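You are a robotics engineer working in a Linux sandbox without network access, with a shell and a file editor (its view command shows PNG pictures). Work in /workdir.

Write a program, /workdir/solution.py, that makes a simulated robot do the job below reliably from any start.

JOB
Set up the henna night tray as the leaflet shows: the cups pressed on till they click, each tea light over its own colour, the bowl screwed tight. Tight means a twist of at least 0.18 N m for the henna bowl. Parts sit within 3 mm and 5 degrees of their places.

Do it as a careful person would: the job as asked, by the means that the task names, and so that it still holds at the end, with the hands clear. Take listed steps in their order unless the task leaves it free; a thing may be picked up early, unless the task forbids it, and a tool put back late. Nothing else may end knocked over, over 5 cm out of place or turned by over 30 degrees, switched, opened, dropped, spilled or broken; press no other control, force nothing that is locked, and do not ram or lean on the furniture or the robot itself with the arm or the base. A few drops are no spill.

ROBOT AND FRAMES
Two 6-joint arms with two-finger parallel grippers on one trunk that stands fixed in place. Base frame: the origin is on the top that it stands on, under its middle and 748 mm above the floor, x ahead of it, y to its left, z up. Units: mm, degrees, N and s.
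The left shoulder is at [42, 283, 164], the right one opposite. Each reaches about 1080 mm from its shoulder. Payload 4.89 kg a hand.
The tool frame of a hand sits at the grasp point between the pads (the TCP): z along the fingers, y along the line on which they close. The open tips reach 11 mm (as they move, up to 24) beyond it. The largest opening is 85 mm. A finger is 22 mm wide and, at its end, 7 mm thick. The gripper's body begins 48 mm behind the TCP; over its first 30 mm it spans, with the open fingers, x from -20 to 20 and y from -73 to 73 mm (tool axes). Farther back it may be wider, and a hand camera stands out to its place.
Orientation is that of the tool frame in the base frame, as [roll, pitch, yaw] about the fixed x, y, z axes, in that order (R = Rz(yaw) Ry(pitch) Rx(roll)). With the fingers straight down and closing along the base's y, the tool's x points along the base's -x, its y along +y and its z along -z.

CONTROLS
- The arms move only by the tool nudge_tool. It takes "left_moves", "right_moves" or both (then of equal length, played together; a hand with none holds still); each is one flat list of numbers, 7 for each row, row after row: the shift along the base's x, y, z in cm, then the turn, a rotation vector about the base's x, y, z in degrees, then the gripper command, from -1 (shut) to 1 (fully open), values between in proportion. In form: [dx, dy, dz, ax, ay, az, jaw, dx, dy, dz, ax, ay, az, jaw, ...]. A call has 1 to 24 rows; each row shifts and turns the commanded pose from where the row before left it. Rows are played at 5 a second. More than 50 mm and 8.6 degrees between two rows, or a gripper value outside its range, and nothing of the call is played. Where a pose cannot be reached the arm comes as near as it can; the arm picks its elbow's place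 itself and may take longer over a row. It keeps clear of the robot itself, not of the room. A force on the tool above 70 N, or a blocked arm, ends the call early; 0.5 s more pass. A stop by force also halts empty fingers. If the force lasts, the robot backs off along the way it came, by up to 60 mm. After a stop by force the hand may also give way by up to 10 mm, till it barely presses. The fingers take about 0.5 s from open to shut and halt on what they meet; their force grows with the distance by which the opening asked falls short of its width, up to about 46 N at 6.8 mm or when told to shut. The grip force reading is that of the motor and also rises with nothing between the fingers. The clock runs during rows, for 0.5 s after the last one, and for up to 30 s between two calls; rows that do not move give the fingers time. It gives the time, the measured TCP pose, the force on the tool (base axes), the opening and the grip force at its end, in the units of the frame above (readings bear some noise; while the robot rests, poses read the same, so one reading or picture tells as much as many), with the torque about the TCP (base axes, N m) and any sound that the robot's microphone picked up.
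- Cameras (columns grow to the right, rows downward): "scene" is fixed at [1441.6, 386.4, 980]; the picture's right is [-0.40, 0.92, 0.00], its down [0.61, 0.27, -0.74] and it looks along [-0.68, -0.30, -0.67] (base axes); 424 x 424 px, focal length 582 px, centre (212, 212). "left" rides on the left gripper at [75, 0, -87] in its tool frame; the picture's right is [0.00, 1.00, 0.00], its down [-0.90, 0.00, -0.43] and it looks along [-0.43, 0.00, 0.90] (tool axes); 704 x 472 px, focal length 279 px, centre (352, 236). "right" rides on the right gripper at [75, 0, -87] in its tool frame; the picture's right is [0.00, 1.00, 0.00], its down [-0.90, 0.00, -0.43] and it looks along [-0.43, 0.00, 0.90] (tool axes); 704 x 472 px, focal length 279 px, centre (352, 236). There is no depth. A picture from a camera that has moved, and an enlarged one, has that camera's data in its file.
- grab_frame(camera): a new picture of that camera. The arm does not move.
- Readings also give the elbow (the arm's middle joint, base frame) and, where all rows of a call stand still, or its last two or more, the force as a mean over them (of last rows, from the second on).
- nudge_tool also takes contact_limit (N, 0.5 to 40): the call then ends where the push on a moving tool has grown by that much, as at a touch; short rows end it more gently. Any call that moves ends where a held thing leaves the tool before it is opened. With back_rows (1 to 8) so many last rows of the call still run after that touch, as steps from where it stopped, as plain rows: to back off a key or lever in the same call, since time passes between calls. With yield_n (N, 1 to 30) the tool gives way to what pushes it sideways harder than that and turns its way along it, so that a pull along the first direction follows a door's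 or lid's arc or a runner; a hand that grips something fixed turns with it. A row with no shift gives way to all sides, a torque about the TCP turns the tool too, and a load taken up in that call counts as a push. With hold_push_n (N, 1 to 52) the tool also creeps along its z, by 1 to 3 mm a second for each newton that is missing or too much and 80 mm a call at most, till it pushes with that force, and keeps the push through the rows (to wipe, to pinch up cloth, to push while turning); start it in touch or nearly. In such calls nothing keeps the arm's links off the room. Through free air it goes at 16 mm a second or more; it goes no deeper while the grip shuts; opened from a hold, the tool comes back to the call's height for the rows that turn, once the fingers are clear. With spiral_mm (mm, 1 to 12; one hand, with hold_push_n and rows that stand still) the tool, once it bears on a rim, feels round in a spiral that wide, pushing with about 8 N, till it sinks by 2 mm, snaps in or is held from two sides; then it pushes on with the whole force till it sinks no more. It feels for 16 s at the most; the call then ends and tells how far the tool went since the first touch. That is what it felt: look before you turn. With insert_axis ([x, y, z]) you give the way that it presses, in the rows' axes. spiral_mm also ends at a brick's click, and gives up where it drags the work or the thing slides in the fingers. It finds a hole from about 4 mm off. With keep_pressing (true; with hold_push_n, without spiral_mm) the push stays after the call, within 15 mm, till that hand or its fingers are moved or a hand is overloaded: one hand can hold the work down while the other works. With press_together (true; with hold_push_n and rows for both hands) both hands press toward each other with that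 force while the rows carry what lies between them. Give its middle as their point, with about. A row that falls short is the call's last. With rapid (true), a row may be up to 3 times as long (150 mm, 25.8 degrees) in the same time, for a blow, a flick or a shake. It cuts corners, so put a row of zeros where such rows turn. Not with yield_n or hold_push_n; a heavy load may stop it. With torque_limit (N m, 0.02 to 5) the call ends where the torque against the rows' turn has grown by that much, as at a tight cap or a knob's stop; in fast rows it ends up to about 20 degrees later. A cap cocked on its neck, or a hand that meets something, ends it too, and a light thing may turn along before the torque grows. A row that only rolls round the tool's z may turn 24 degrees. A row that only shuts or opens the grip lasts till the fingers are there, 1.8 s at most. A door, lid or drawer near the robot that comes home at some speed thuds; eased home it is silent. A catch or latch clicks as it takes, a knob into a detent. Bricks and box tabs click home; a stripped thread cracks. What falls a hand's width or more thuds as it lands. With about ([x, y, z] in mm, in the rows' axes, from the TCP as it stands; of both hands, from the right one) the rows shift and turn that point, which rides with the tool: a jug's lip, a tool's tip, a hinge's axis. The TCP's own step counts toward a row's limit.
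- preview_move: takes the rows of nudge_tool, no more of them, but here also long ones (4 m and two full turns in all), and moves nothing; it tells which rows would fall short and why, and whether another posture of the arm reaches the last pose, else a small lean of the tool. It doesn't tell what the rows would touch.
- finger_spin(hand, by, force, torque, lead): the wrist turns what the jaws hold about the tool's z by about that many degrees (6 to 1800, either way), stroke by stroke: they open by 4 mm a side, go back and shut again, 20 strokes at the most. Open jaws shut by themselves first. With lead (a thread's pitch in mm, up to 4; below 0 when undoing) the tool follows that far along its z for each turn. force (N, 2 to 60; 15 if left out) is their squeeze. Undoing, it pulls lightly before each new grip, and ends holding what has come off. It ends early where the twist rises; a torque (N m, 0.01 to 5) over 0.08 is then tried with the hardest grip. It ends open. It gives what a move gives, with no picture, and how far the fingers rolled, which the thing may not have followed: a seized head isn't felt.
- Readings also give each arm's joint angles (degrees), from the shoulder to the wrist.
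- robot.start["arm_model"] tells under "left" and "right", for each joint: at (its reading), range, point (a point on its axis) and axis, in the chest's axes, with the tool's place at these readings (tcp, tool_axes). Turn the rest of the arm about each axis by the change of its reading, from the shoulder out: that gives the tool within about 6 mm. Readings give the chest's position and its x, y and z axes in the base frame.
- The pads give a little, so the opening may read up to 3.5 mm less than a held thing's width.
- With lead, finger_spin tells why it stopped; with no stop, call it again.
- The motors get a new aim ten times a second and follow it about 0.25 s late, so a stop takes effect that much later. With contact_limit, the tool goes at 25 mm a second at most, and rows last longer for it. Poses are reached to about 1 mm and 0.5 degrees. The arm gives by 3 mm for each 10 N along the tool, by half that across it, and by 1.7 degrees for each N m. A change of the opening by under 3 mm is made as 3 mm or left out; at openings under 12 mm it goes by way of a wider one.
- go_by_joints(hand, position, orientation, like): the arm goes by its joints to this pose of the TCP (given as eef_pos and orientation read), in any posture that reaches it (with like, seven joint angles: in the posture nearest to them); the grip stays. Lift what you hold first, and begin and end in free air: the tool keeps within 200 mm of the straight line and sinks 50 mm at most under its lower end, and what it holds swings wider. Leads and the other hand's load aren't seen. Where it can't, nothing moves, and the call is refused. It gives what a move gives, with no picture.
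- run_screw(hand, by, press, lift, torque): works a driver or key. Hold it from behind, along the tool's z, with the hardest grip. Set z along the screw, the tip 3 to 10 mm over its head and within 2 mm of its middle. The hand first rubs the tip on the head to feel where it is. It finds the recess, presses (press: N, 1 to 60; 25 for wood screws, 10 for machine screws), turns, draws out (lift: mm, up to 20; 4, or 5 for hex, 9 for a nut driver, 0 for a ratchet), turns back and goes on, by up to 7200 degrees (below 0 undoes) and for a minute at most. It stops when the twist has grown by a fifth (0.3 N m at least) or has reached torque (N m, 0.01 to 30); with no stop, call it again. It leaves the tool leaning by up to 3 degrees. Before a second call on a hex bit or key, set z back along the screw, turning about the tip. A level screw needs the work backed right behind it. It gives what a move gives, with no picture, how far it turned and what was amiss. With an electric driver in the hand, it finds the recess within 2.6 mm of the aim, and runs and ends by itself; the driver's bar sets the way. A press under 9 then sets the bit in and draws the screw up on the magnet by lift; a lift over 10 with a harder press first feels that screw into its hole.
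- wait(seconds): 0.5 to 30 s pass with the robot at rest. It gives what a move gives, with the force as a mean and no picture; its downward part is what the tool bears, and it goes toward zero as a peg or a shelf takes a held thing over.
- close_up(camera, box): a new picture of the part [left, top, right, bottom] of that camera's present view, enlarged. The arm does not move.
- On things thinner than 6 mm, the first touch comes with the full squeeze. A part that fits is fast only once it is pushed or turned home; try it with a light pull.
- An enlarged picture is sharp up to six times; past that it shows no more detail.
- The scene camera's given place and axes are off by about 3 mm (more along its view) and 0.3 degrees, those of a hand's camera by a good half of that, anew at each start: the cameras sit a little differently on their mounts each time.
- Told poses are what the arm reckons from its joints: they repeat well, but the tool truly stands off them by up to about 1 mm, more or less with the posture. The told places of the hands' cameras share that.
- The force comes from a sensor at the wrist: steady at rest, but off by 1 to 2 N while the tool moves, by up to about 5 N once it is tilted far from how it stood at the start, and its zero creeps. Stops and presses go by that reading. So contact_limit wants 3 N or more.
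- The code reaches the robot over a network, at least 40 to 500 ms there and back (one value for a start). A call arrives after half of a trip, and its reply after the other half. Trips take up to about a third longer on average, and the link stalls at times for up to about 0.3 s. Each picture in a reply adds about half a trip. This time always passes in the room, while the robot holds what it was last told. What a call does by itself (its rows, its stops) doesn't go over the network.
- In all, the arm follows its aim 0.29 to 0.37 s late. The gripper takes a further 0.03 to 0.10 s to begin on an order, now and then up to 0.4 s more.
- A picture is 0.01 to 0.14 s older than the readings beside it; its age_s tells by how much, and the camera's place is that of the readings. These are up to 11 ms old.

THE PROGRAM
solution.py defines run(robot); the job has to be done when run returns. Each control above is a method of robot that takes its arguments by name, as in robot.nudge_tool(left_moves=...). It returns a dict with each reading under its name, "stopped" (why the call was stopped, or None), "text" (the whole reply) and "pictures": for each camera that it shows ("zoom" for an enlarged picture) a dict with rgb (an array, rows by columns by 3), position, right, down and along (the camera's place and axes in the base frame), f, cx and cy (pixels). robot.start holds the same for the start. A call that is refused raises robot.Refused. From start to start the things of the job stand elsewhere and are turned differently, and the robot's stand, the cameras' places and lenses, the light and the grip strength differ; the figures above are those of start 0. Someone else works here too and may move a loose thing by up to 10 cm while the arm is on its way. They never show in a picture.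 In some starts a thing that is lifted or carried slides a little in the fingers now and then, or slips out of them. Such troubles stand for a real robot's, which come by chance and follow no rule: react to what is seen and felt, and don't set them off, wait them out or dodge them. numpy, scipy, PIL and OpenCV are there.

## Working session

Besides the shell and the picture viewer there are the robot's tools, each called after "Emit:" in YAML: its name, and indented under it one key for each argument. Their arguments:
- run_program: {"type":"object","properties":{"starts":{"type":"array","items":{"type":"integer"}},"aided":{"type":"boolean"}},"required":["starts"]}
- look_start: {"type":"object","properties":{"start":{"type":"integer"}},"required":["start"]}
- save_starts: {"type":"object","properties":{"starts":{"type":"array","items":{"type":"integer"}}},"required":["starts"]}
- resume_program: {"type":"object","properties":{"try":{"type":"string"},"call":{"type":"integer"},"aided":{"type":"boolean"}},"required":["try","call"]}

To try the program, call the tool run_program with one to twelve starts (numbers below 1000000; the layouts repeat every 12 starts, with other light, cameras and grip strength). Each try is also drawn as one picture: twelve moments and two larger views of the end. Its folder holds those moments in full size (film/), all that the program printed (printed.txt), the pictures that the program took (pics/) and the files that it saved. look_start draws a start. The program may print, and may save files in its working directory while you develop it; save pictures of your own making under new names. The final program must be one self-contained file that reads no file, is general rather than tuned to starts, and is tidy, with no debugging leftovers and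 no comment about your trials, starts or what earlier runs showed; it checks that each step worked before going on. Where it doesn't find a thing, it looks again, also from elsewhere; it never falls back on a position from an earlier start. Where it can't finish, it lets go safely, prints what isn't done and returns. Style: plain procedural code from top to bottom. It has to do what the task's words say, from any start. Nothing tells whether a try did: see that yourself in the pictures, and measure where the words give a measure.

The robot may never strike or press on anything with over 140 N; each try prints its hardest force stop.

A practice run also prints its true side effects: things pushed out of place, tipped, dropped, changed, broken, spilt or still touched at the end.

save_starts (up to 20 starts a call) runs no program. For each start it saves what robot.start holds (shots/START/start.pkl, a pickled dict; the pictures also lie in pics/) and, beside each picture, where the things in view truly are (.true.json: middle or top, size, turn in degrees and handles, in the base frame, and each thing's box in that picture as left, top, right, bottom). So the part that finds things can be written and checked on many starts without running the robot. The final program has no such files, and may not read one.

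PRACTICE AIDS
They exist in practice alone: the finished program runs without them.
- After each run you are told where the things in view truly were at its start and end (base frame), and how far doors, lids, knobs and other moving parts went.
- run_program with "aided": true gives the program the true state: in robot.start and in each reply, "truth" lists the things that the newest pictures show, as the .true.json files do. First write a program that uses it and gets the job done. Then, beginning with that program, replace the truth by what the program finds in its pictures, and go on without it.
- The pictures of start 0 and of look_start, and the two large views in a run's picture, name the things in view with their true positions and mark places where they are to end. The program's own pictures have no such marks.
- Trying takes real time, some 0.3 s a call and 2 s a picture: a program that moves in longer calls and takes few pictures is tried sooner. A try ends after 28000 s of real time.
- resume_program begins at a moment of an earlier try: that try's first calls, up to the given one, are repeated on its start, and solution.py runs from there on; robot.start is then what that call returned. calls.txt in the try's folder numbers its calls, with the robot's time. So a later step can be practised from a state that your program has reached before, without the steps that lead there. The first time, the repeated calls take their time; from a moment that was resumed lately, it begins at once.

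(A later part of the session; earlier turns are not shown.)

```bash
cd /workdir && cat src/80_handle.py
```

```text
# ---------------------------------------------------------------- picking up and putting down

# The ways to hold each kind, the usual one first: the part's width there, the height, how far
# the finger tips go past that, and the least and the most that the tool may lean from the axis.
HOLDS = {"cup": [(48.5, 19, 6, 0, 108), (32, 1, 5, 120, 168)],
         "light": [(38, 11.5, 3.5, 0, 96), (38, 14, 3, 0, 0)],
         "pillar": [(33, 60, 9, 0, 108), (26, 31, 6, 60, 108), (33, 2, 6, 60, 120)],
         "carrier": [(28, 12, 5.5, 0, 24)],
         "bowl": [(55, 31, 7, 0, 168), (32, 1, 6, 72, 168)],
         "lid": [(15, 28, 4.5, 0, 24), (57, 6.5, 5, 24, 132)],
         "cone": [(23, 103, 8, 0, 108), (23, 103, 3, 36, 108), (21, 85, 3, 48, 108), (17, 60, 3, 60, 120),
                  (13, 42, 2, 84, 132), (11, 30, 1.5, 84, 132)]}
SQUEEZE = {"light": 4, "cone": 3.5}     # the fingers close by no more than this on the soft kinds
PLAY = 18                               # by this much the open fingers are wider than the part
# The tilts at which each kind may be put down, the best first.
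LANDINGS = {"cup": (0, 25, 60, 85), "light": (0, 25, 50), "pillar": (0, 90), "carrier": (0,),
            "bowl": (0, 61, 85), "lid": (0, 25, 50), "cone": (85, 45)}


def grip_for(hold, yaw, lean=0):
    """A part's pose in the tool's frame, when the tool leans from its axis about the line of closing."""
    width, height, depth, _, _ = hold
    tool = pointing_down((0, 0, height), yaw) @ turn(y=lean) @ shift(z=depth - tip_reach(width))
    return np.linalg.inv(tool)


def hold_of(kind, grip):
    """The part's width and the height at which it is held in this grip."""
    return min(HOLDS[kind], key=lambda hold: np.linalg.norm(apply(grip, hold[1] * UP) - 17 * UP))[:2]


def width_in(kind, grip):
    return hold_of(kind, grip)[0]


def spare_room(room, hand, kind, pose, grip, rises=(0, 45), play=PLAY):
    """The least clearance of the hand at a part with this pose, shut and open, and above it."""
    tool, width = pose @ np.linalg.inv(grip), width_in(kind, grip)
    spare = clearance(room, hand, tool, width)
    if spare < 0:
        return spare
    return min(spare, *(clearance(room, hand, shift(z=rise) @ tool, width + play) for rise in rises))


def rooms_round(part):
    return {hand: surroundings(hand, part, rest_joints(OTHER[hand])) for hand in HANDS}


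def strain(hand, tool):
    """A measure of how awkward this pose is for the arm."""
    pan, _, bend, _, _, roll = joints_for(hand, tool)
    rolling = abs(roll - joints_now(hand)[5])
    return abs(bend - 100) / 30 + abs(pan - 20) / 90 + (roll / 170) ** 4 + rolling / 400


def outwardness(tool, point):
    """1 if the hand's camera sees this point from outside the tray, -1 if across its middle."""
    return unit((tool @ HAND_CAMERA)[:2, 3] - point[:2]) @ unit(point[:2] - JOB["tray"][:2, 3])


def is_on_tray(point):
    return apart(point, JOB["tray"][:3, 3]) < TRAY_RADIUS


def best_seat(room, hand, kind, place, grip):
    """The best turn of a place about its axis for a part in this grip: (cost, turned place)."""
    options = [(np.inf, place)]
    for yaw in range(0, 360, 90 if kind == "carrier" else 15):
        pose = JOB["tray"] @ place @ turn(z=yaw)
        spare = spare_room(room, hand, kind, pose @ shift(z=7), grip, (0, ENTRY[kind] / 3, ENTRY[kind] + 30))
        if spare > 0:
            tool = pose @ np.linalg.inv(grip)
            outward = outwardness(tool, pose[:3, 3])
            sight = {"cone": 8 * (1 - outward), "cup": outward ** 2, "light": outward ** 2}.get(kind, 0)
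            options.append((strain(hand, tool) + 4 / (1 + spare) + sight, place @ turn(z=yaw)))
    return ranked(options)[0]


def grasps_for(part, most=168, least_spare=0):
    """The hands, grips and leans with which a part can be taken, the best first."""
    kind, rooms, centre = part["kind"], rooms_round(part), centre_of(part["kind"], part["pose"])
    rises = (0, 45, 75) if shape_of(kind, part["pose"]) == "cone head" else (0, 45)
    yaws = range(0, 360, 45 if kind == "carrier" else 15)      # the carrier's hub has flats
    for lean in range(0, most + 1, 12):
        options, holds = [], [hold for hold in HOLDS[kind] if hold[3] <= lean <= hold[4]]
        for hold, hand, yaw, side in itertools.product(holds, HANDS, yaws, (1, -1) if lean else (1,)):
            grip = grip_for(hold, yaw, side * lean)
            spare = spare_room(rooms[hand], hand, kind, part["pose"], grip, rises, part["play"])
            if spare > least_spare:
                tool = part["pose"] @ np.linalg.inv(grip)
                cost = strain(hand, tool) + 8 / (1 + spare) + 5 * abs(tool[2, 1]) - tool[2, 0]
                cost += holds.index(hold) + 3 * (kind == "carrier" and yaw % 90 > 0)
                cost += 2 * is_on_tray(centre) * max(0, -outwardness(tool, centre))
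                options.append((cost, hand, grip))
        for _, hand, grip in ranked(options):
            yield hand, grip, lean


def distinct(kind, grasps):
    """Of grasps that differ only by the turn of a round part, the first."""
    seen = set()
    for hand, grip, lean in grasps:
        traits = hand, lean, grip[0, 2] > 0.01, hold_of(kind, grip)
        if kind == "carrier" or traits not in seen:
            seen.add(traits)
            yield hand, grip, lean


def direct_grasp(part, place, more_lean=0, least_spare=0):
    """A hand and a grip with which the part can go straight to its place, or None."""
    kind, rooms = part["kind"], rooms_round(part)
    grasps = distinct(kind, grasps_for(part, 60 * (kind == "cone") + more_lean, least_spare))
    return next(((hand, grip) for hand, grip, _ in grasps
                 if best_seat(rooms[hand], hand, kind, place, grip)[0] < np.inf), None)


def free_spots(part):
    """Spots on the mats with room for this part, the nearest first."""
    room = surroundings("left", part)
    reach = {"carrier": 67, "cone": 60}.get(part["kind"], MODELS[part["kind"]]["radius"])
    spots = [apply(pose, spot + (0, 0, MAT / 2)) for pose, half_length, half_width, _, _ in JOB["mats"]
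             for spot in square_grid(150, 12) if (np.abs(spot[:2]) + 35 < (half_length, half_width)).all()]
    probe = np.vstack([circle_edge(radius, 12, spacing=10)[:, :3] for radius in np.arange(reach + 6, 0, -14)])
    spots = [spot for spot in spots if block_gap(room, np.c_[spot + probe, np.full(len(probe), 11)]) > 0]
    return sorted(spots, key=lambda spot: apart(spot, part["pose"][:3, 3]))


def landings(part, hand, grip, tilt):
    """The poses at this tilt in which a part in this grip can be put down, the nearest first."""
    kind, room, spots = part["kind"], rooms_round(part)[hand], free_spots(part)
    for spot in spots[::1 + len(spots) // 40]:
        poses = [shift(*spot) @ turn(z=yaw) @ resting_pose(kind, tilt) @ turn(z=half - bearing(grip[1]))
                 for yaw in range(0, 360, 30) for half in ((90, -90) if tilt else (0,))]
        spares = [spare_room(room, hand, kind, pose, grip) for pose in poses]
        options = [(strain(hand, pose @ np.linalg.inv(grip)) + 4 / spare, pose)
                   for pose, spare in zip(poses, spares) if spare > 0]
        yield from [pose for _, pose in ranked(options)[:6 if tilt else 1]]


def interim_pose(part, place, hand, grip, lean):
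    """Where a part in this grip can be put down so that it is easier to take, or None."""
    kind, now = part["kind"], part["pose"]
    for tilt in (tilt for tilt in LANDINGS[kind] if tilt < tilt_of(now) + 12):
        for pose in itertools.islice(landings(part, hand, grip, tilt), 45):
            part["pose"] = pose
            if tilt == 0 or kind == "cone":
                better = direct_grasp(part, place, least_spare=3 * (tilt == 0))
            else:
                better = next(grasps_for(part, min(lean - 12, 48)), None)
            part["pose"] = now
            if better:
                return pose
    return None


def choose_grasp(parts, place):
    """The first of the parts that can be taken, a hand and a grip for it, and a pose to put it
    down at first if that grip won't do. Where it is cramped, the fingers open less widely."""
    for play, part in itertools.product((PLAY, PLAY / 2), parts):
        part["play"] = play
        direct = direct_grasp(part, place) or make_room(part) and direct_grasp(part, place)
        if direct:
            return part, *direct, None
        for hand, grip, lean in distinct(part["kind"], grasps_for(part)):
            interim = interim_pose(part, place, hand, grip, lean)
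            if interim is not None:
                return part, hand, grip, interim
        direct = direct_grasp(part, place, 36)
        if direct:
            return part, *direct, None
    doubt(parts[0])
    raise Setback(f"the {parts[0]['kind']} cannot be taken where it lies")


def ground_near(point):
    """The height of the tray's floor, a mat or the table, whichever the point is likely to be on."""
    grounds = (FLOOR,) if is_on_tray(point) else (0, MAT)
    return JOB["table"] + min(grounds, key=lambda ground: abs(JOB["table"] + ground - point[2]))


def measure(part, hand, height):
    """Finds a loose part's pose anew from close by; gives how far off it was at this height."""
    kind, before = part["kind"], part["pose"]
    shape, hold = shape_of(kind, before), apply(before, height * UP)
    view = look(hand, hold, {"carrier": 75, "cone": 90}.get(shape, 48))
    likely = likely_poses(kind, [shift(-hold[0], -hold[1]) @ before], [view], hold, 45, part)
    near = [pose for _, pose in likely[:3] if apart(pose[:3, 3], before[:3, 3]) < 22]
    if tilt_of(before) > 6:
        near += [nudged(before, np.r_[0, 0, rise, 5 * heading(angle)], hold)
                 for rise in (-3, 0, 3) for angle in range(0, 360, 60)]
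    pose, _ = best_of(settle(kind, pose, [view]) for pose in [before, *near])
    ground, sight, reaches = ground_near(pose[:3, 3]), hold - view["eye"][:3, 3], (1.5, 1, 0.7, 0.5, 0.5)
    if tilt_of(pose) < 4 and abs(pose[2, 3] - ground) < 4 and kind != "cone":
        feet = pose[:3, 3] + np.outer((1, 0.5), sight * (ground - pose[2, 3]) / sight[2])
        upright = turn(z=bearing(pose[:3, 0]))
        on_ground, halfway = (fit(shape, shift(*foot) @ upright, [view], ON_TABLE, reaches) for foot in feet)
        pose, borne = halfway if halfway[1] > on_ground[1] + 0.1 else on_ground
    else:
        pose, borne = fit(shape, pose, [view], (2, 2, 1, 1, 1, 3), reaches)
    if borne < 0.45 or part["colour"] and colour_share(kind, pose, [view], part["colour"]) < 0.2:
        doubt(part)
        JOB["barred"][hand].append(JOB["aim"][hand])
        raise Setback(f"the {kind} is no longer where it was")
    part["pose"] = pose
    return np.linalg.norm(apply(pose, height * UP) - hold)


def feel_to(hand, goal, force=5.0, step=5.0):
    """Moves the tool gently toward the goal; tells whether it touched something on the way."""
    stopped = glide(hand, goal, step, contact_limit=force)["stopped"]
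    check_hold(hand)
    return bool(stopped)


def has_lost(hand):
    """Whether the fingers' opening tells that their part is gone; it is then taken as missing."""
    part = held_by(hand)
    if part is None:
        return False
    if 1 - SQUEEZE.get(part["kind"], 5) < reading(hand, "width") - width_in(part["kind"], part["grip"]) < 4:
        return False
    part["pose"] = tool_pose(hand) @ part["grip"]
    forget(part)
    return True


def check_hold(hand):
    if has_lost(hand):
        raise Setback("the part is not in the fingers")


def draw_out(part):
    """Draws a part that has just been lifted from under whatever is above it."""
    def room_along(way):
        steps = [way / 2] + [way + rise * UP for rise in range(0, 61, 15)]
        spares = [clearance(room, hand, shift(*step) @ start, JOB["jaw"][hand], load) for step in steps]
        return np.minimum(spares, 2).sum() - np.linalg.norm(way) / 30

    hand = part["hand"]
    room, start, load = surroundings(hand), JOB["aim"][hand], load_balls(part["kind"], part["grip"])
    ways = [reach * heading(angle) + rise * UP for reach in (0, 25, 50, 75) for rise in (0, 12, 24)
            for angle in range(0, 360, 15 if reach else 360)]
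    feel_to(hand, shift(*max(ways, key=room_along)) @ start)


def pick(part, hand, grip):
    """Takes a part up, looking at it from above and again with the fingers round it."""
    kind = part["kind"]
    width, height = hold_of(kind, grip)
    park(OTHER[hand])
    JOB["jaw"][hand] = width + part["play"]
    for _ in range(3):
        travel(hand, shift(z=45) @ part["pose"] @ np.linalg.inv(grip))
        if measure(part, hand, height) < 4:
            break
    for _ in range(3):
        tool = part["pose"] @ np.linalg.inv(grip)
        if clearance(surroundings(hand, part), hand, tool, JOB["jaw"][hand]) < -10:
            raise Setback(f"the {kind} lies otherwise than its grasp was planned for")
        if feel_to(hand, tool):
            JOB["barred"][hand].append(tool)
            raise Setback(f"the fingers met something on their way to the {kind}")
        if measure(part, hand, height) < 1.2:
            break
    pose = part["pose"]
    part.update(state="held", hand=hand, grip=np.linalg.inv(tool_pose(hand)) @ pose)
    set_jaw(hand, width - SQUEEZE.get(kind, width))
    check_hold(hand)
    stands_in = tilt_of(pose) < 35 and (kind == "cone" or apart(pose[:3, 3], JOB["tray"][:3, 3]) < 10)
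    way = pose[:3, 2] if stands_in and kind == "cone" and tilt_of(pose) > 6 else UP
    glide(hand, shift(*way * max(14, stands_in * (ENTRY[kind] + 5))) @ JOB["aim"][hand], 12)
    check_hold(hand)
    if not stands_in and is_on_tray(centre_of(kind, pose)):
        draw_out(part)


def let_go(hand, state, rise=40):
    """Opens the fingers and lifts them off the part."""
    part = held_by(hand)
    part.update(state=state, pose=tool_pose(hand) @ part["grip"])
    set_jaw(hand, width_in(part["kind"], part["grip"]) + PLAY)
    glide(hand, shift(z=rise) @ JOB["aim"][hand], 12)


def fit_closely(kind, start, view):
    """A fit from a pose close by; a short part's tilt is changed only if that is clearly better."""
    level = fit(kind, start, [view], (2, 2, 2, 1e-3, 1e-3, 3), CLOSE)
    free = fit(kind, start, [view], (2, 2, 2, 2, 2, 3), CLOSE)
    return free if kind.startswith("cone") or free[1] > level[1] + 0.1 else level


def measure_grip(part, view):
    """Finds anew how a held part sits in the fingers."""
    kind, tool = part["kind"], tool_pose(part["hand"])
    pose, best = tool @ part["grip"], (None, 0.0)
    hold = apply(pose, hold_of(kind, part["grip"])[1] * UP)
    slips = itertools.product((0, 3, -3, 6, -6), (0, 3, -3, 6), (0, 5, -5, 12, -12))
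    for slide, sink, swing in sorted(slips, key=np.linalg.norm):
        start = nudged(pose, np.r_[tool[:3, :3] @ (slide, 0, sink), swing * tool[:3, 1]], hold)
        best = best_of([best, fit_closely(kind, start, view)])
        if best[1] > 0.7:
            break
    if best[1] < 0.4:
        raise Setback(f"the {kind} is not seen well in the fingers")
    part["grip"] = np.linalg.inv(tool) @ best[0]


def put_down(part, pose):
    """Sets a held part down on a mat; if it will tip from that pose, it has to be found anew."""
    hand = part["hand"]
    travel(hand, shift(z=25) @ pose @ np.linalg.inv(part["grip"]))
    if not feel_to(hand, shift(z=5) @ pose @ np.linalg.inv(part["grip"]), 4):
        feel_to(hand, shift(z=-6) @ pose @ np.linalg.inv(part["grip"]), 3, 1.5)
    let_go(hand, "loose")
    if round(tilt_of(pose)) not in RESTING[part["kind"]][:3]:
        forget(part)


def set_aside(part):
    """Puts a held part down on the nearest free spot, as upright as its grip allows."""
    for tilt in LANDINGS[part["kind"]]:
        for pose in landings(part, part["hand"], part["grip"], tilt):
            put_down(part, pose)
            return
    raise Setback(f"no room to put the {part['kind']} down")


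def fetch(kind, colour, place):
    """Gets a part of this kind into a hand, in a grip in which it can go to its place."""
    for part in filter(None, map(held_by, HANDS)):
        return part
    for _ in range(4):
        seek(kind)
        parts = [part for part in JOB["parts"]
                 if part["kind"] == kind and colour in (None, part["colour"]) and part["state"] == "loose"]
        if not parts:
            raise Setback(f"no {kind} was found")
        parts.sort(key=lambda part: apart(part["pose"][:3, 3], (JOB["tray"] @ place)[:3, 3]))
        part, hand, grip, interim = choose_grasp(parts, place)
        pick(part, hand, grip)
        if interim is None:
            return part
        put_down(part, interim)
    raise Setback(f"no good grip on the {kind} was found")
```

```bash
cd /workdir && cat src/85_assemble.py src/90_run.py
```

```text
# ---------------------------------------------------------------- putting the parts together

# How far above its place each kind of part first meets what takes it.
ENTRY = {"cup": 8, "light": 10, "pillar": 89, "carrier": 27, "bowl": 9, "lid": 6, "cone": 67}
# How far above its place it may at most be when the fingers have set it down.
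SHORT = {"cup": 3, "light": 6, "pillar": 2.5, "carrier": 3, "bowl": 4.8, "lid": 3, "cone": 3}
TIGHT = 0.3             # N m: well over what the bowl needs, as the reading is unsteady


def bodies_of(kind, pose):
    """A part as convex sets of points, for what it hides."""
    bodies, signs = [], np.array(list(itertools.product((-1, 1), repeat=3)))
    for middle, half_length, half_width, rounding, half_height in BLOCKS[kind]:
        corners = signs * (half_length, half_width, half_height)
        points = corners[:, None] + circle_edge(rounding + 1, 0, spacing=8)[:, :3]
        bodies.append(apply(pose @ middle, points.reshape(-1, 3)))
    return bodies


def pose_now(part):
    return tool_pose(part["hand"]) @ part["grip"] if part["state"] == "held" else part["pose"]


def bare(view):
    """The view less all parts."""
    return screened(view, [body for part in JOB["parts"] for body in bodies_of(part["kind"], pose_now(part))])


def measure_tray(view):
    """Finds the tray's pose anew, in this view or, if it has been moved, in wider ones."""
    pose, borne = fit("tray", JOB["tray"], [bare(view)], LEVEL)
    for camera in (view["camera"], "scene"):
        if borne < 0.5:
            wide = bare(look(camera, JOB["tray"][:3, 3], 250))
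            pose, borne = fit_tray(wide, spot_tray(wide, JOB["tray"][:3, 3], 280)[0])
    if borne < 0.5:
        raise Setback("the tray is not seen well")
    set_tray(pose)


def over(part, rise):
    """The tool pose that holds the part this far above its place."""
    return JOB["tray"] @ part["place"] @ shift(z=rise) @ np.linalg.inv(part["grip"])


def offset_of(part):
    """Where a part is, as seen from its place."""
    return (np.linalg.inv(JOB["tray"] @ part["place"]) @ pose_now(part))[:3, 3]


def look_at_place(part):
    """A view that shows the part and the tray's pattern round its place; the tray is measured in it."""
    floor = apply(JOB["tray"], part["place"][:3, 3] * (1, 1, 0))
    middle = (centre_of(part["kind"], pose_now(part)) + floor) / 2
    view = look(part["hand"], middle, 60 if part["kind"] in ("cup", "light") else 100)
    measure_tray(view)
    return view


def line_up(part, place):
    """Brings a held part right over its place."""
    kind, hand = part["kind"], part["hand"]
    for _ in range(4):
        cost, part["place"] = best_seat(surroundings(hand), hand, kind, place, part["grip"])
        if cost == np.inf:
            raise Setback(f"the {kind} cannot be set in this grip")
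        travel(hand, over(part, ENTRY[kind] + 14))
        check_hold(hand)
        measure_grip(part, look_at_place(part))
        if np.hypot(*offset_of(part)[:2]) < 4 and tilt_of(pose_now(part)) < 4:
            glide(hand, over(part, ENTRY[kind] + 4), 5)
            return
    raise Setback(f"the {kind} does not come to rest over its place")


def insert(part):
    """Lowers a held part into its place, and feels for the way in where it sits up on a rim."""
    kind, hand = part["kind"], part["hand"]
    feel_to(hand, over(part, SHORT[kind]), 5, 4)
    for force, spiral in ((5, 0), (9, 0), (5, 1.5), (5, 2.5)):
        if spiral:
            play(hand, [JOB["aim"][hand]] * 3, hold_push_n=8, spiral_mm=spiral, insert_axis=[0, 0, -1])
            JOB["aim"][hand] = tool_pose(hand)
            glide(hand, shift(z=3) @ JOB["aim"][hand], 1.5)
        left = offset_of(part)[2]
        feel_to(hand, shift(z=-left - 5) @ JOB["aim"][hand] if spiral else over(part, -5), force, 1.5)
        left = offset_of(part)[2]
        if left < SHORT[kind]:
            return
    glide(hand, shift(z=ENTRY[kind] + 14 - left) @ JOB["aim"][hand], 6)
    raise Setback(f"the {kind} does not go down into its place")


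def is_seated(part):
    """Measures a part that was let go, and tells whether it sits at its place."""
    kind, view = part["kind"], look_at_place(part)
    seat = JOB["tray"] @ part["place"]
    errors = {"cone": [1.6 * heading(angle) for angle in range(0, 360, 45)],
              "carrier": [angle * UP for angle in range(-9, 10, 2)]}.get(kind, [])
    fits = [fit_closely(shape_of(kind, seat), seat @ shift(z=rise) @ turn(*error), view)
            for rise in (0, 3) for error in (0 * UP, *errors)]
    pose, borne = best_of(fits)
    if borne < 0.5:
        return False
    part["pose"] = pose
    x, y, z = offset_of(part)
    aside, above = {"bowl": (2.5, 5), "cone": (4, 4.5)}.get(kind, (2.5, 2.5))
    return np.hypot(x, y) < aside and z < above and np.linalg.norm(difference(seat, pose)[3:]) < 4.5


def check_seat(part):
    """Makes sure that a part sits at its place, if need be by looks from other sides."""
    kind, hand = part["kind"], part["hand"]
    park(OTHER[hand])
    JOB["jaw"][hand] = width_in(kind, part["grip"]) + PLAY
    for rise, swing in ((40, 0), (70, 45), (70, -45)):
        pose = over(part, rise) @ turn(z=swing)
        if clearance(surroundings(hand), hand, pose, JOB["jaw"][hand]) > -3:
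            if np.abs(difference(JOB["aim"][hand], pose)).max() > 8:
                travel(hand, pose)
            if is_seated(part):
                return
    if not part.get("fastened"):
        part["state"] = "loose"
    raise Setback(f"the {kind} is not seen to sit at its place")


def press_cup(part):
    """Presses on a cup's floor with the shut fingers, harder and harder, till it clicks."""
    hand, clicked = part["hand"], False
    yaw = bearing(JOB["aim"][hand][:3, 0])
    touch = pointing_down(apply(part["pose"], (0, 0, CUP_FLOOR + tip_reach(0))), yaw)
    set_jaw(hand, 0)
    if feel_to(hand, shift(z=4) @ touch):
        raise Setback("the fingers met something on their way into the cup")
    part["fastened"] = True
    for depth in range(4, 29, 4):
        heard = str(glide(hand, shift(z=-depth) @ touch, 1.5).get("heard"))
        clicked = "snap" in heard or "click" in heard
        if clicked or reading(hand, "contact_force")[2] > 52:
            break
    glide(hand, shift(z=25) @ touch, 4)
    if not clicked:
        check_seat(part)
        if offset_of(part)[2] > 0.3:
            raise Setback("the cup did not click")


def unroll(hand):
    """Turns the wrist's last joint to the middle of its range."""
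    glide(hand, JOB["aim"][hand] @ turn(z=-MIRROR[hand][1, 1] * joints_now(hand)[5]))


def tighten(hand):
    """Turns what is between the fingers in small steps; tells whether four readings showed it tight.

    The hand bears down meanwhile, so that the tray does not turn along.
    """
    idle, proofs = reading(hand, "moment")[2], 0
    set_jaw(hand, 0)
    glide(hand, shift(z=-2.5) @ JOB["aim"][hand], 1.5)
    for _ in range(18):
        play(hand, [shift(z=-0.1) @ JOB["aim"][hand] @ turn(z=2)])
        proofs += reading(hand, "moment")[2] - idle >= TIGHT
        if proofs == 4:
            return True
    return False


def screw_bowl(part):
    """Spins the bowl down its thread till the twist rises, and tightens it."""
    hand = part["hand"]
    unroll(hand)
    grip = grip_for(HOLDS["bowl"][0], bearing(JOB["aim"][hand][:3, 0]))
    if feel_to(hand, shift(*part["pose"][:3, 3]) @ np.linalg.inv(grip)):
        raise Setback("the fingers met something on their way to the bowl")
    part["fastened"] = True
    for _ in range(5):
        if spin(hand, 1000)["stopped"] and not (is_seated(part) and offset_of(part)[2] > 1):
            break
    else:
        spin(hand, -720)
        raise Setback("the bowl does not run down its thread")
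    tight = tighten(hand)
    set_jaw(hand, width_in("bowl", grip) + PLAY)
    glide(hand, shift(z=40) @ JOB["aim"][hand], 12)
    if not tight:
        raise Setback("the bowl is not tight yet")


def spin(hand, angle):
    """Turns what is between the fingers along its thread, and brings the open hand back."""
    torque, lead = (0.08, 1.0) if angle > 0 else (0.25, -1.0)
    reply = command("finger_spin", hand=hand, by=angle, force=25, torque=torque, lead=lead)
    JOB["aim"][hand] = tool_pose(hand)
    set_jaw(hand, JOB["jaw"][hand])
    unroll(hand)
    return reply


def carry_out(number, kind, colour, place):
    """One step of the leaflet, or what is left of it after a setback."""
    part = next((part for part in JOB["parts"] if part["state"] == "set" and part["step"] == number), None)
    if part is None:
        part = fetch(kind, colour, place)
        line_up(part, place)
        insert(part)
        part["step"] = number
        let_go(part["hand"], "set")
    check_seat(part)
    if kind == "cup":
        press_cup(part)
    if kind == "bowl":
        screw_bowl(part)


def steps():
    """The leaflet's steps: kind, colour and place on the tray."""
    return ([("cup", None, peg_place(k)) for k in range(4)]
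            + [("light", ("pink", "green")[k % 2], peg_place(k) @ shift(z=CUP_FLOOR)) for k in range(4)]
            + [("pillar", None, np.eye(4)), ("carrier", None, shift(z=62)),
               ("bowl", None, shift(z=80)), ("lid", None, shift(z=114.5))]
            + [("cone", None, turn(z=90 * k) @ shift(SOCKET_RING)) for k in range(4)])


# ---------------------------------------------------------------- the job

def begin(robot):
    JOB.clear()
    JOB.update(robot=robot, reading=robot.start, parts=[], mats=[], fixtures={}, tray=np.eye(4), table=0.0,
               jaw=dict.fromkeys(HANDS, 85.0), mount={camera: np.eye(4) for camera in ("scene", *HANDS)})
    JOB.update({"last seen": {}, "searched": {}, "refuted": []})
    JOB["aim"] = {hand: tool_pose(hand) for hand in HANDS}
    JOB["lenses"] = {camera: {**picture, "rgb": None, "size": picture["rgb"].shape[:2]}
                     for camera, picture in robot.start["pictures"].items()}


def back_off(hand):
    """Lifts a hand clear after a setback; fingers that hold no part open first."""
    if has_lost(hand) or not held_by(hand):
        if 2 < reading(hand, "width") - JOB["jaw"][hand]:
            set_jaw(hand, reading(hand, "width") + PLAY)
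    if JOB["aim"][hand][2, 3] < JOB["table"] + 200:
        glide(hand, lifted(hand, JOB["aim"][hand], JOB["aim"][hand][2, 3] + 45), 5, contact_limit=15)


def empty_hands():
    for part in filter(None, map(held_by, HANDS)):
        set_aside(part)


def persist(action, *arguments):
    """Tries an action till it works; tells whether it did.

    Tool poses that could not be reached stay barred for the next few attempts.
    """
    for attempt in range(9):
        if attempt % 5 == 0:
            JOB["barred"] = {hand: [] for hand in HANDS}
        try:
            for hand in HANDS if attempt else ():
                back_off(hand)
            if attempt in (2, 4, 6):
                empty_hands()
            action(*arguments)
            return True
        except Setback as setback:
            print(f"Setback: {setback}.")
    return False


def run(robot):
    begin(robot)
    if not (persist(get_bearings) and persist(survey)):
        print("Not done: all steps, as the things could not be found.")
        return
    undone = list(enumerate(steps()))
    while undone and persist(carry_out, undone[0][0], *undone[0][1]):
        undone.pop(0)
    for _, (kind, colour, _) in undone:
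        print(f"Not done: setting a {colour + ' ' if colour else ''}{kind}.")
    for hand in HANDS if undone else ():
        persist(back_off, hand)
    if not persist(empty_hands):
        print("Not done: putting down what the hand holds.")
    if not persist(put_leaflet_back):
        print("Not done: putting the leaflet back.")
    for hand in HANDS:
        if not persist(park, hand):
            print(f"Not done: parking the {hand} arm.")
```

```bash
cd /workdir && cat src/20_shapes.py src/40_outline.py src/50_vision.py src/66_look.py
```

```text
JOB = {}                # the robot, its last readings and all that has been found

# ---------------------------------------------------------------- the things

FLOOR = 5.4             # the tray's painted floor, over the table
MAT = 8.0               # the mats' tops, over the table
RACK_TOP = 58.0         # of the cones' rack, over the table
TRAY_RADIUS, PEG_RING, SOCKET_RING = 136.0, 98.0, 52.0
ROD_TOP = 88.6          # over the tray's floor
CUP_FLOOR = 14.5
LEAFLET_WIDTH, LEAFLET_HEIGHT, LEAFLET_FOOT, LEAFLET_SLOPE = 420.0, 297.0, 196.0, 60.0
COUNTS = {"cup": 4, "light": 4, "pillar": 1, "carrier": 1, "bowl": 1, "lid": 1, "cone": 4}

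# Half sections (radius, height), from the axis at the foot round to the axis at the top.
CONE_HEAD = [(9.05, 74), (9.25, 76.6), (9.4, 78.6), (10.95, 96.6), (11.1, 98.6), (11.4, 102),
             (11.5, 110.5), (7, 120)]
SECTIONS = {
    "cup": [(3.9, 7), (3.9, 0), (16, 0), (16, 2), (10, 5), (12, 8), (23.5, 13), (23.5, 22),
            (24.5, 24), (21, 24), (19.8, 22.5), (19.8, CUP_FLOOR)],
    "light": [(18, 0), (19, 1), (19, 15.5)],
    "pillar": [(7.3, 8), (7.3, 0), (17, 0), (17, 3), (11, 7), (9.5, 14), (9.5, 18), (13, 21),
               (13, 41), (9.5, 44), (9.5, 48), (11, 55), (17, 59), (17, 62), (7.3, 62), (7.3, 54)],
    "carrier": [(14, 0), (14, 17.3), (13.5, 18)],
    "bowl": [(16, 0), (16, 2), (9, 6), (9, 11), (22, 15), (27, 22), (27, 38), (28.5, 40),
             (25.4, 40), (24, 38), (24, 29.3)],
    "lid": [(23.5, 0), (23.5, 5.5), (28.5, 5.5), (28.5, 7.5), (20, 14), (6, 22), (7.5, 23.5),
            (7.5, 32), (1, 38)],
    "cone": [(1.8, 0), (4.6, 25)] + CONE_HEAD,
    "cone head": [(7.7, 60)] + CONE_HEAD,
    "tray": [(6, 0), (6, ROD_TOP)],
    "leaflet": [(0, 0), (0, 1)],
}
# The corners of each section that show as circles.
CREASES = {"cup": (1, 2, 6, 8, 9), "light": (1, 2), "pillar": (1, 2, 13, 14), "carrier": (2,),
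           "bowl": (0, 5, 7, 8), "lid": (0, 3), "cone": (0, 2, 3, 4, 5, 6, 7, 9),
           "cone head": (1, 2, 3, 4, 5, 6, 8), "tray": (), "leaflet": ()}


# ---------------------------------------------------------------- outlines
# An outline is an array with a row [point, direction] for each piece of edge.

def circle_edge(radius, height, middle=(0, 0), spacing=2.0):
    angles = np.linspace(0, 2 * np.pi, int(2 * np.pi * radius / spacing) + 1, endpoint=False)
    cos, sin, zero = np.cos(angles), np.sin(angles), 0 * angles
    return np.c_[middle[0] + radius * cos, middle[1] + radius * sin, height + zero, -sin, cos, zero]


def line_edge(start, end, spacing=2.0):
    start, end = np.array(start, float), np.array(end, float)
    count = max(1, round(np.linalg.norm(end - start) / spacing))
    shares = (np.arange(count)[:, None] + 0.5) / count
    return np.c_[start + shares * (end - start), np.tile(unit(end - start), (count, 1))]


def posed(pose, edges):
    return np.c_[apply(pose, edges[:, :3]), edges[:, 3:] @ pose[:3, :3].T]


def all_round(edges, count):
    return np.vstack([posed(turn(z=360 * k / count), np.vstack(edges)) for k in range(count)])


def peg_place(number):
    """Pegs 0 and 2 stand in the pink flowers, 1 and 3 in the green ones."""
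    return shift(*PEG_RING * heading(45 + 90 * number))


def painted_edges():
    """The dots and the petals' tips on the tray's floor."""
    def flower(petals, tip, shoulder, half_width, spacing):
        return all_round([line_edge((shoulder, side * half_width, 0), (tip, 0, 0), spacing)[:-1]
                          for side in (-1, 1)], petals)

    dots = [circle_edge(3, 0, 121.6 * heading(7.5 * k), 3) for k in range(-3, 4)]
    big = flower(16, 76.8, 59, 9.5, 4)
    edges = [all_round(dots, 4), big[np.abs(wrapped(bearing(big.T), 90)) < 30]]
    for k in range(4):
        edges.append(posed(peg_place(k), flower(10, 38.4, 29, 7.4, 3)))
        edges.append(posed(shift(*98.6 * heading(90 * k)), flower(6, 15.9, 11.5, 4.9, 2)))
    edges = np.vstack(edges)
    return edges[np.hypot(edges[:, 0], edges[:, 1]) < 126]


def carrier_edges():
    ring = circle_edge(14.5, 4.5, (SOCKET_RING, 0), 3)
    return all_round([ring[ring[:, 0] > SOCKET_RING - 13], circle_edge(9.5, 3, (SOCKET_RING, 0), 3),
                      line_edge((15, 5, 4), (37, 5, 4), 3), line_edge((15, -5, 4), (37, -5, 4), 3),
                      line_edge((4.4, -3.5, 18), (4.4, 3.5, 18), 1)], 4)


def leaflet_edges(inset=0.0, spacing=6):
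    x, low, high = LEAFLET_WIDTH / 2 - inset, inset, LEAFLET_HEIGHT - inset
    corners = [(-x, low, 0), (x, low, 0), (x, high, 0), (-x, high, 0)]
    sides = [line_edge(corners[k - 1], corners[k], spacing) for k in range(4)]
    return posed(turn(x=LEAFLET_SLOPE), np.vstack(sides))


def build_model(kind):
    """The edges that a thing always has, its flanks, and a map of its solid section."""
    section = np.array(SECTIONS[kind], float)
    edges = [circle_edge(*section[k]) for k in CREASES[kind]]
    flanks = np.vstack([line_edge((a[0], 0, a[1]), (b[0], 0, b[1]))
                        for a, b in zip(section, section[1:])])
    if kind in ("tray", "leaflet"):
        edges, flanks = [painted_edges() if kind == "tray" else leaflet_edges()], flanks[:0]
    if kind == "carrier":
        edges.append(carrier_edges())
    solid = np.zeros((1300, 320), np.uint8)
    corners = np.vstack([(-5, section[0, 1]), section, (-5, section[-1, 1])]) * 10 + (0, 20)
    cv2.fillPoly(solid, [corners.round().astype(np.int32)], 1)
    return {"edges": np.vstack(edges), "flanks": flanks[flanks[:, 5] > 0.1],
            "solid": cv2.erode(solid, np.ones((5, 5), np.uint8)) > 0,
            "radius": section[:, 0].max(), "height": section[:, 1].max()}


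MODELS = {kind: build_model(kind) for kind in SECTIONS}


def hidden_by(kind, pose, points, eye):
    """Which of the points the thing at this pose hides from the eye."""
    back = np.linalg.inv(pose)
    points, eye = apply(back, points), apply(back, eye)
    steps = 0.8 + 120 * np.linspace(0, 1, 40)[:, None] ** 2
    rays = points[:, None] + steps * unit(eye - points)[:, None]
    solid = MODELS[kind]["solid"]
    rows = np.clip(rays[..., 2] * 10 + 20.5, 0, solid.shape[0] - 1).astype(int)
    columns = np.minimum(np.hypot(rays[..., 0], rays[..., 1]) * 10 + 0.5, solid.shape[1] - 1)
    return solid[rows, columns.astype(int)].any(axis=1)


def outline(kind, pose, eye, most=2000):
    """The edges that a thing at this pose shows to the eye, in so many pieces at most."""
    model = MODELS[kind]
    x, y, z = apply(np.linalg.inv(pose), eye)
    radius, _, height, outward, _, upward = model["flanks"].T
    grazing = (radius + outward / upward * (z - height)) / max(np.hypot(x, y), 1e-6)
    edges = [model["edges"]]
    for side in (-1, 1):
        angle = np.arctan2(y, x) + side * np.arccos(np.clip(grazing, -1, 1))
        cos, sin = np.cos(angle), np.sin(angle)
        edges.append(np.c_[radius * cos, radius * sin, height,
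                           outward * cos, outward * sin, upward][np.abs(grazing) < 1])
    edges = np.vstack(edges)
    edges = posed(pose, edges[::len(edges) // most + 1])
    return edges[~hidden_by(kind, pose, edges[:, :3], eye)]


# ---------------------------------------------------------------- pictures

def slopes(rgb):
    """The colour slopes' products (xx, xy, yy) at each pixel, in units of the grain."""
    image = cv2.GaussianBlur(np.sqrt(rgb.astype(np.float32) + 8), (0, 0), 1.0)
    dx, dy = cv2.Scharr(image, -1, 1, 0) / 32, cv2.Scharr(image, -1, 0, 1) / 32
    products = np.dstack([(dx * dx).sum(2), (dx * dy).sum(2), (dy * dy).sum(2)])
    grain = np.percentile(products[..., 0] + products[..., 2], 20)
    return products / np.float32(np.clip(grain, 0.015 ** 2, 0.04 ** 2))


def edge_strength(products, cos, sin):
    """How strongly the colour changes in this direction, and not across it."""
    xx, xy, yy = np.moveaxis(products, -1, 0)
    along = cos * cos * xx + 2 * cos * sin * xy + sin * sin * yy
    return np.sqrt(np.maximum(along - 5 * (xx + yy - along), 0))


def project(view, points):
    local = (np.asarray(points) - view["eye"][:3, 3]) @ view["eye"][:3, :3]
    return local[..., :2] / np.maximum(local[..., 2:], 1) * view["f"] + view["middle"]


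def sample(image, pixels, how=cv2.INTER_LINEAR):
    return cv2.remap(image, np.clip(pixels, -99, 9999).astype(np.float32), None, how)


def in_sight(view, points):
    """Which points are in the picture and not behind the robot."""
    return sample(view["clear"], project(view, points)[None], cv2.INTER_NEAREST)[0] > 0


def screened(view, bodies):
    """The view, less what these convex sets of points cover in it."""
    clear = view["clear"].copy()
    for points in bodies:
        if ((points - view["eye"][:3, 3]) @ view["eye"][:3, 2]).min() > 10:
            cv2.fillConvexPoly(clear, cv2.convexHull(project(view, points).astype(np.int32)), 0)
    return {**view, "clear": clear}


def overhead(view, middle, half, step):
    """A level grid of points round the middle, their colours, and which are in sight."""
    span = np.arange(-half, half + step / 2, step)
    points = middle + np.dstack([*np.meshgrid(span, span), np.zeros((len(span),) * 2)])
    pixels = project(view, points)
    seen = sample(view["clear"], pixels, cv2.INTER_NEAREST) > 0
    return points, sample(view["rgb"], pixels), seen


def has_colour(rgb, colour):
    red, green, blue = np.moveaxis(rgb + 4.0, -1, 0)
    if colour == "pink":
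        return (red > 1.25 * green) & (blue > 0.95 * green) & (blue > 0.25 * red)
    if colour == "green":
        return (green > 1.05 * red) & (green > 1.15 * blue)
    if colour == "red":
        return (red > 2 * green) & (red > 2 * blue)
    if colour == "yellow":
        return (green > 1.9 * blue) & (green > 0.5 * red) & (red > green)
    if colour == "blue":
        return (blue > 0.95 * red) & (blue > 0.95 * green) & (blue > 30)
    return (blue > 0.62 * red) & (blue < 1.05 * red) & (green > blue) & (red > 70)


def match_edges(view, kind, pose, reach):
    """For each piece of the outline, the nearest clear edge of the picture within reach.

    Gives the points, the directions of search, the distances to the edges (nan where there
    is none), the size of a pixel there, and the share of the outline that is in sight.
    """
    eye = view["eye"][:3, 3]
    edges = outline(kind, pose, eye)
    seen = in_sight(view, edges[:, :3])
    if seen.sum() < 8:
        return np.zeros((0, 3)), np.zeros((0, 3)), np.zeros(0), 1.0, 0.0
    points, ways = edges[seen, :3], edges[seen, 3:]
    normals = unit(np.cross(points - eye, ways))
    pixel = np.median((points - eye) @ view["eye"][:3, 2]) / view["f"]
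    reach = max(reach, 2 * pixel)
    offsets = np.linspace(-reach, reach, 2 * min(int(reach / pixel), 40) + 5)
    way = unit(project(view, points + 0.1 * ways) - project(view, points))
    pixels = project(view, points[:, None] + offsets[:, None] * normals[:, None])
    strength = edge_strength(sample(view["slopes"], pixels, cv2.INTER_CUBIC), -way[:, 1:], way[:, :1])
    before, at, after = strength[:, :-2], strength[:, 1:-1], strength[:, 2:]
    merit = ((at > before) & (at >= after) & (at > 4)) * at / (at + 12)
    merit = merit * np.exp(-(offsets[1:-1] / reach) ** 2)
    best = np.arange(len(points)), merit.argmax(axis=1)
    between = (after - before)[best] / (4 * at - 2 * before - 2 * after + 1e-9)[best]
    gaps = offsets[best[1] + 1] + between * (offsets[1] - offsets[0])
    return points, normals, np.where(merit[best] > 0, gaps, np.nan), pixel, seen.mean()


def weighted_rows(match, pivot, reach):
    """The equations that tie a small move about the pivot to the matched edges."""
    points, normals, gaps, pixel, _ = match
    weights = np.nan_to_num(1 / (1 + (gaps / max(0.4 * reach, 0.8 * pixel)) ** 2)) / (0.3 + pixel)
    rows = np.c_[normals, np.radians(np.cross(points - pivot, normals))]
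    return rows * weights[:, None], np.nan_to_num(gaps) * weights


def fit(kind, pose, views, slack, reaches=(3, 2, 1.4, 1, 0.7, 0.5, 0.5)):
    """Moves the pose till its outline lies on the pictures' edges.

    slack tells how far it may be off, along and about the base's axes. Gives the pose and
    its support: the share of the outline that the pictures bear out.
    """
    total, hold = np.zeros(6), np.diag(1 / np.array(slack, float))
    for reach in reaches:
        pivot = apply(pose, (0, 0, 0 if kind == "tray" else 0.8 * MODELS[kind]["height"]))
        rows, gaps = zip(*[weighted_rows(match_edges(view, kind, pose, reach), pivot, reach)
                           for view in views])
        step = np.linalg.lstsq(np.vstack([*rows, hold]), np.concatenate([*gaps, -hold @ total]),
                               rcond=None)[0]
        pose, total = nudged(pose, step, pivot), total + step
    return pose, support(kind, pose, views)


def support(kind, pose, views):
    borne, sight = 0.0, 0.0
    for view in views:
        _, _, gaps, pixel, share = match_edges(view, kind, pose, 0.8)
        if share:
            borne += share * np.mean(np.abs(gaps) < 0.3 + 0.6 * pixel)
            sight += share
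    return borne / max(sight, 0.2 if kind == "tray" else 0.6)


# ---------------------------------------------------------------- taking pictures

def finger_boxes(width):
    """The corners of the boxes that the hand's own camera sees of the gripper."""
    inner, tip = width / 2 - 0.5, tip_reach(width) + 0.5
    boxes = [((-12, inner, -50), (12, inner + 9, tip)), ((-10, inner, -50), (10, inner + 19, tip - 6)),
             ((-20, inner, -70), (20, inner + 33, tip - 42)), ((-40, 0, -70), (20, 60, -48))]
    return [np.array(list(itertools.product(*zip(*box)))) * (1, side, 1) for box in boxes for side in (-1, 1)]


def robot_bodies(camera, joints=None):
    """The robot as convex sets of points, for what it hides from this camera."""
    ball = unit(np.array([way for way in itertools.product((-1, 0, 1), repeat=3) if any(way)]))
    rods, bodies = [MAST[4:]], []
    for hand in HANDS:
        own, width = hand == camera, float(reading(hand, "width"))
        angles = joints if own and joints is not None else joints_now(hand)
        rods += arm_balls(hand, angles, width)[1:4 if own else 6]
        if own:
            bodies += [apply(link_frames(hand, angles)[3], box) for box in finger_boxes(width)]
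    return bodies + [row[:3] + row[3] * ball for row in np.vstack(rods)]


def blank_view(camera, eye=None):
    """What the camera's whole picture would cover, now or from another place."""
    lens = JOB["lenses"][camera]
    if eye is None:
        eye = told_place(lens) if camera == "scene" else tool_pose(camera) @ HAND_CAMERA
    return {"eye": eye @ JOB["mount"][camera], "f": lens["f"], "middle": np.array([lens["cx"], lens["cy"]]),
            "clear": np.ones(lens["size"], np.uint8)}


def told_place(picture):
    pose = shift(*picture["position"])
    axes = np.column_stack([picture["right"], picture["down"], picture["along"]])
    pose[:3, :3] = Rotation.from_matrix(axes).as_matrix()
    return pose


def look(camera, middle=None, radius=0.0):
    """A new view from the camera, enlarged to a ball of this radius round the middle."""
    whole = blank_view(camera)
    size, share = np.array(whole["clear"].shape[::-1]), 1.0
    if middle is not None:
        depth = max((middle - whole["eye"][:3, 3]) @ whole["eye"][:3, 2], 1)
        share = max(2 * radius * whole["f"] / depth / size[1], 1 / 6)
    if share > 0.9:
        picture = command("grab_frame", camera=camera)["pictures"][camera]
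    else:
        corner = np.clip(project(whole, middle) - share * size / 2, 0, (1 - share) * size)
        box = [round(number) for number in (*corner, *(corner + share * size))]
        picture = command("close_up", camera=camera, box=box)["pictures"]["zoom"]
    rgb, told = np.ascontiguousarray(picture["rgb"]), told_place(picture)
    view = {"camera": camera, "rgb": rgb, "slopes": slopes(rgb), "told": told,
            "eye": told @ JOB["mount"][camera], "f": picture["f"],
            "middle": np.array([picture["cx"], picture["cy"]]) - 0.5,
            "clear": np.pad(np.ones(np.subtract(rgb.shape[:2], 6), np.uint8), 3)}
    return screened(view, robot_bodies(camera))
```

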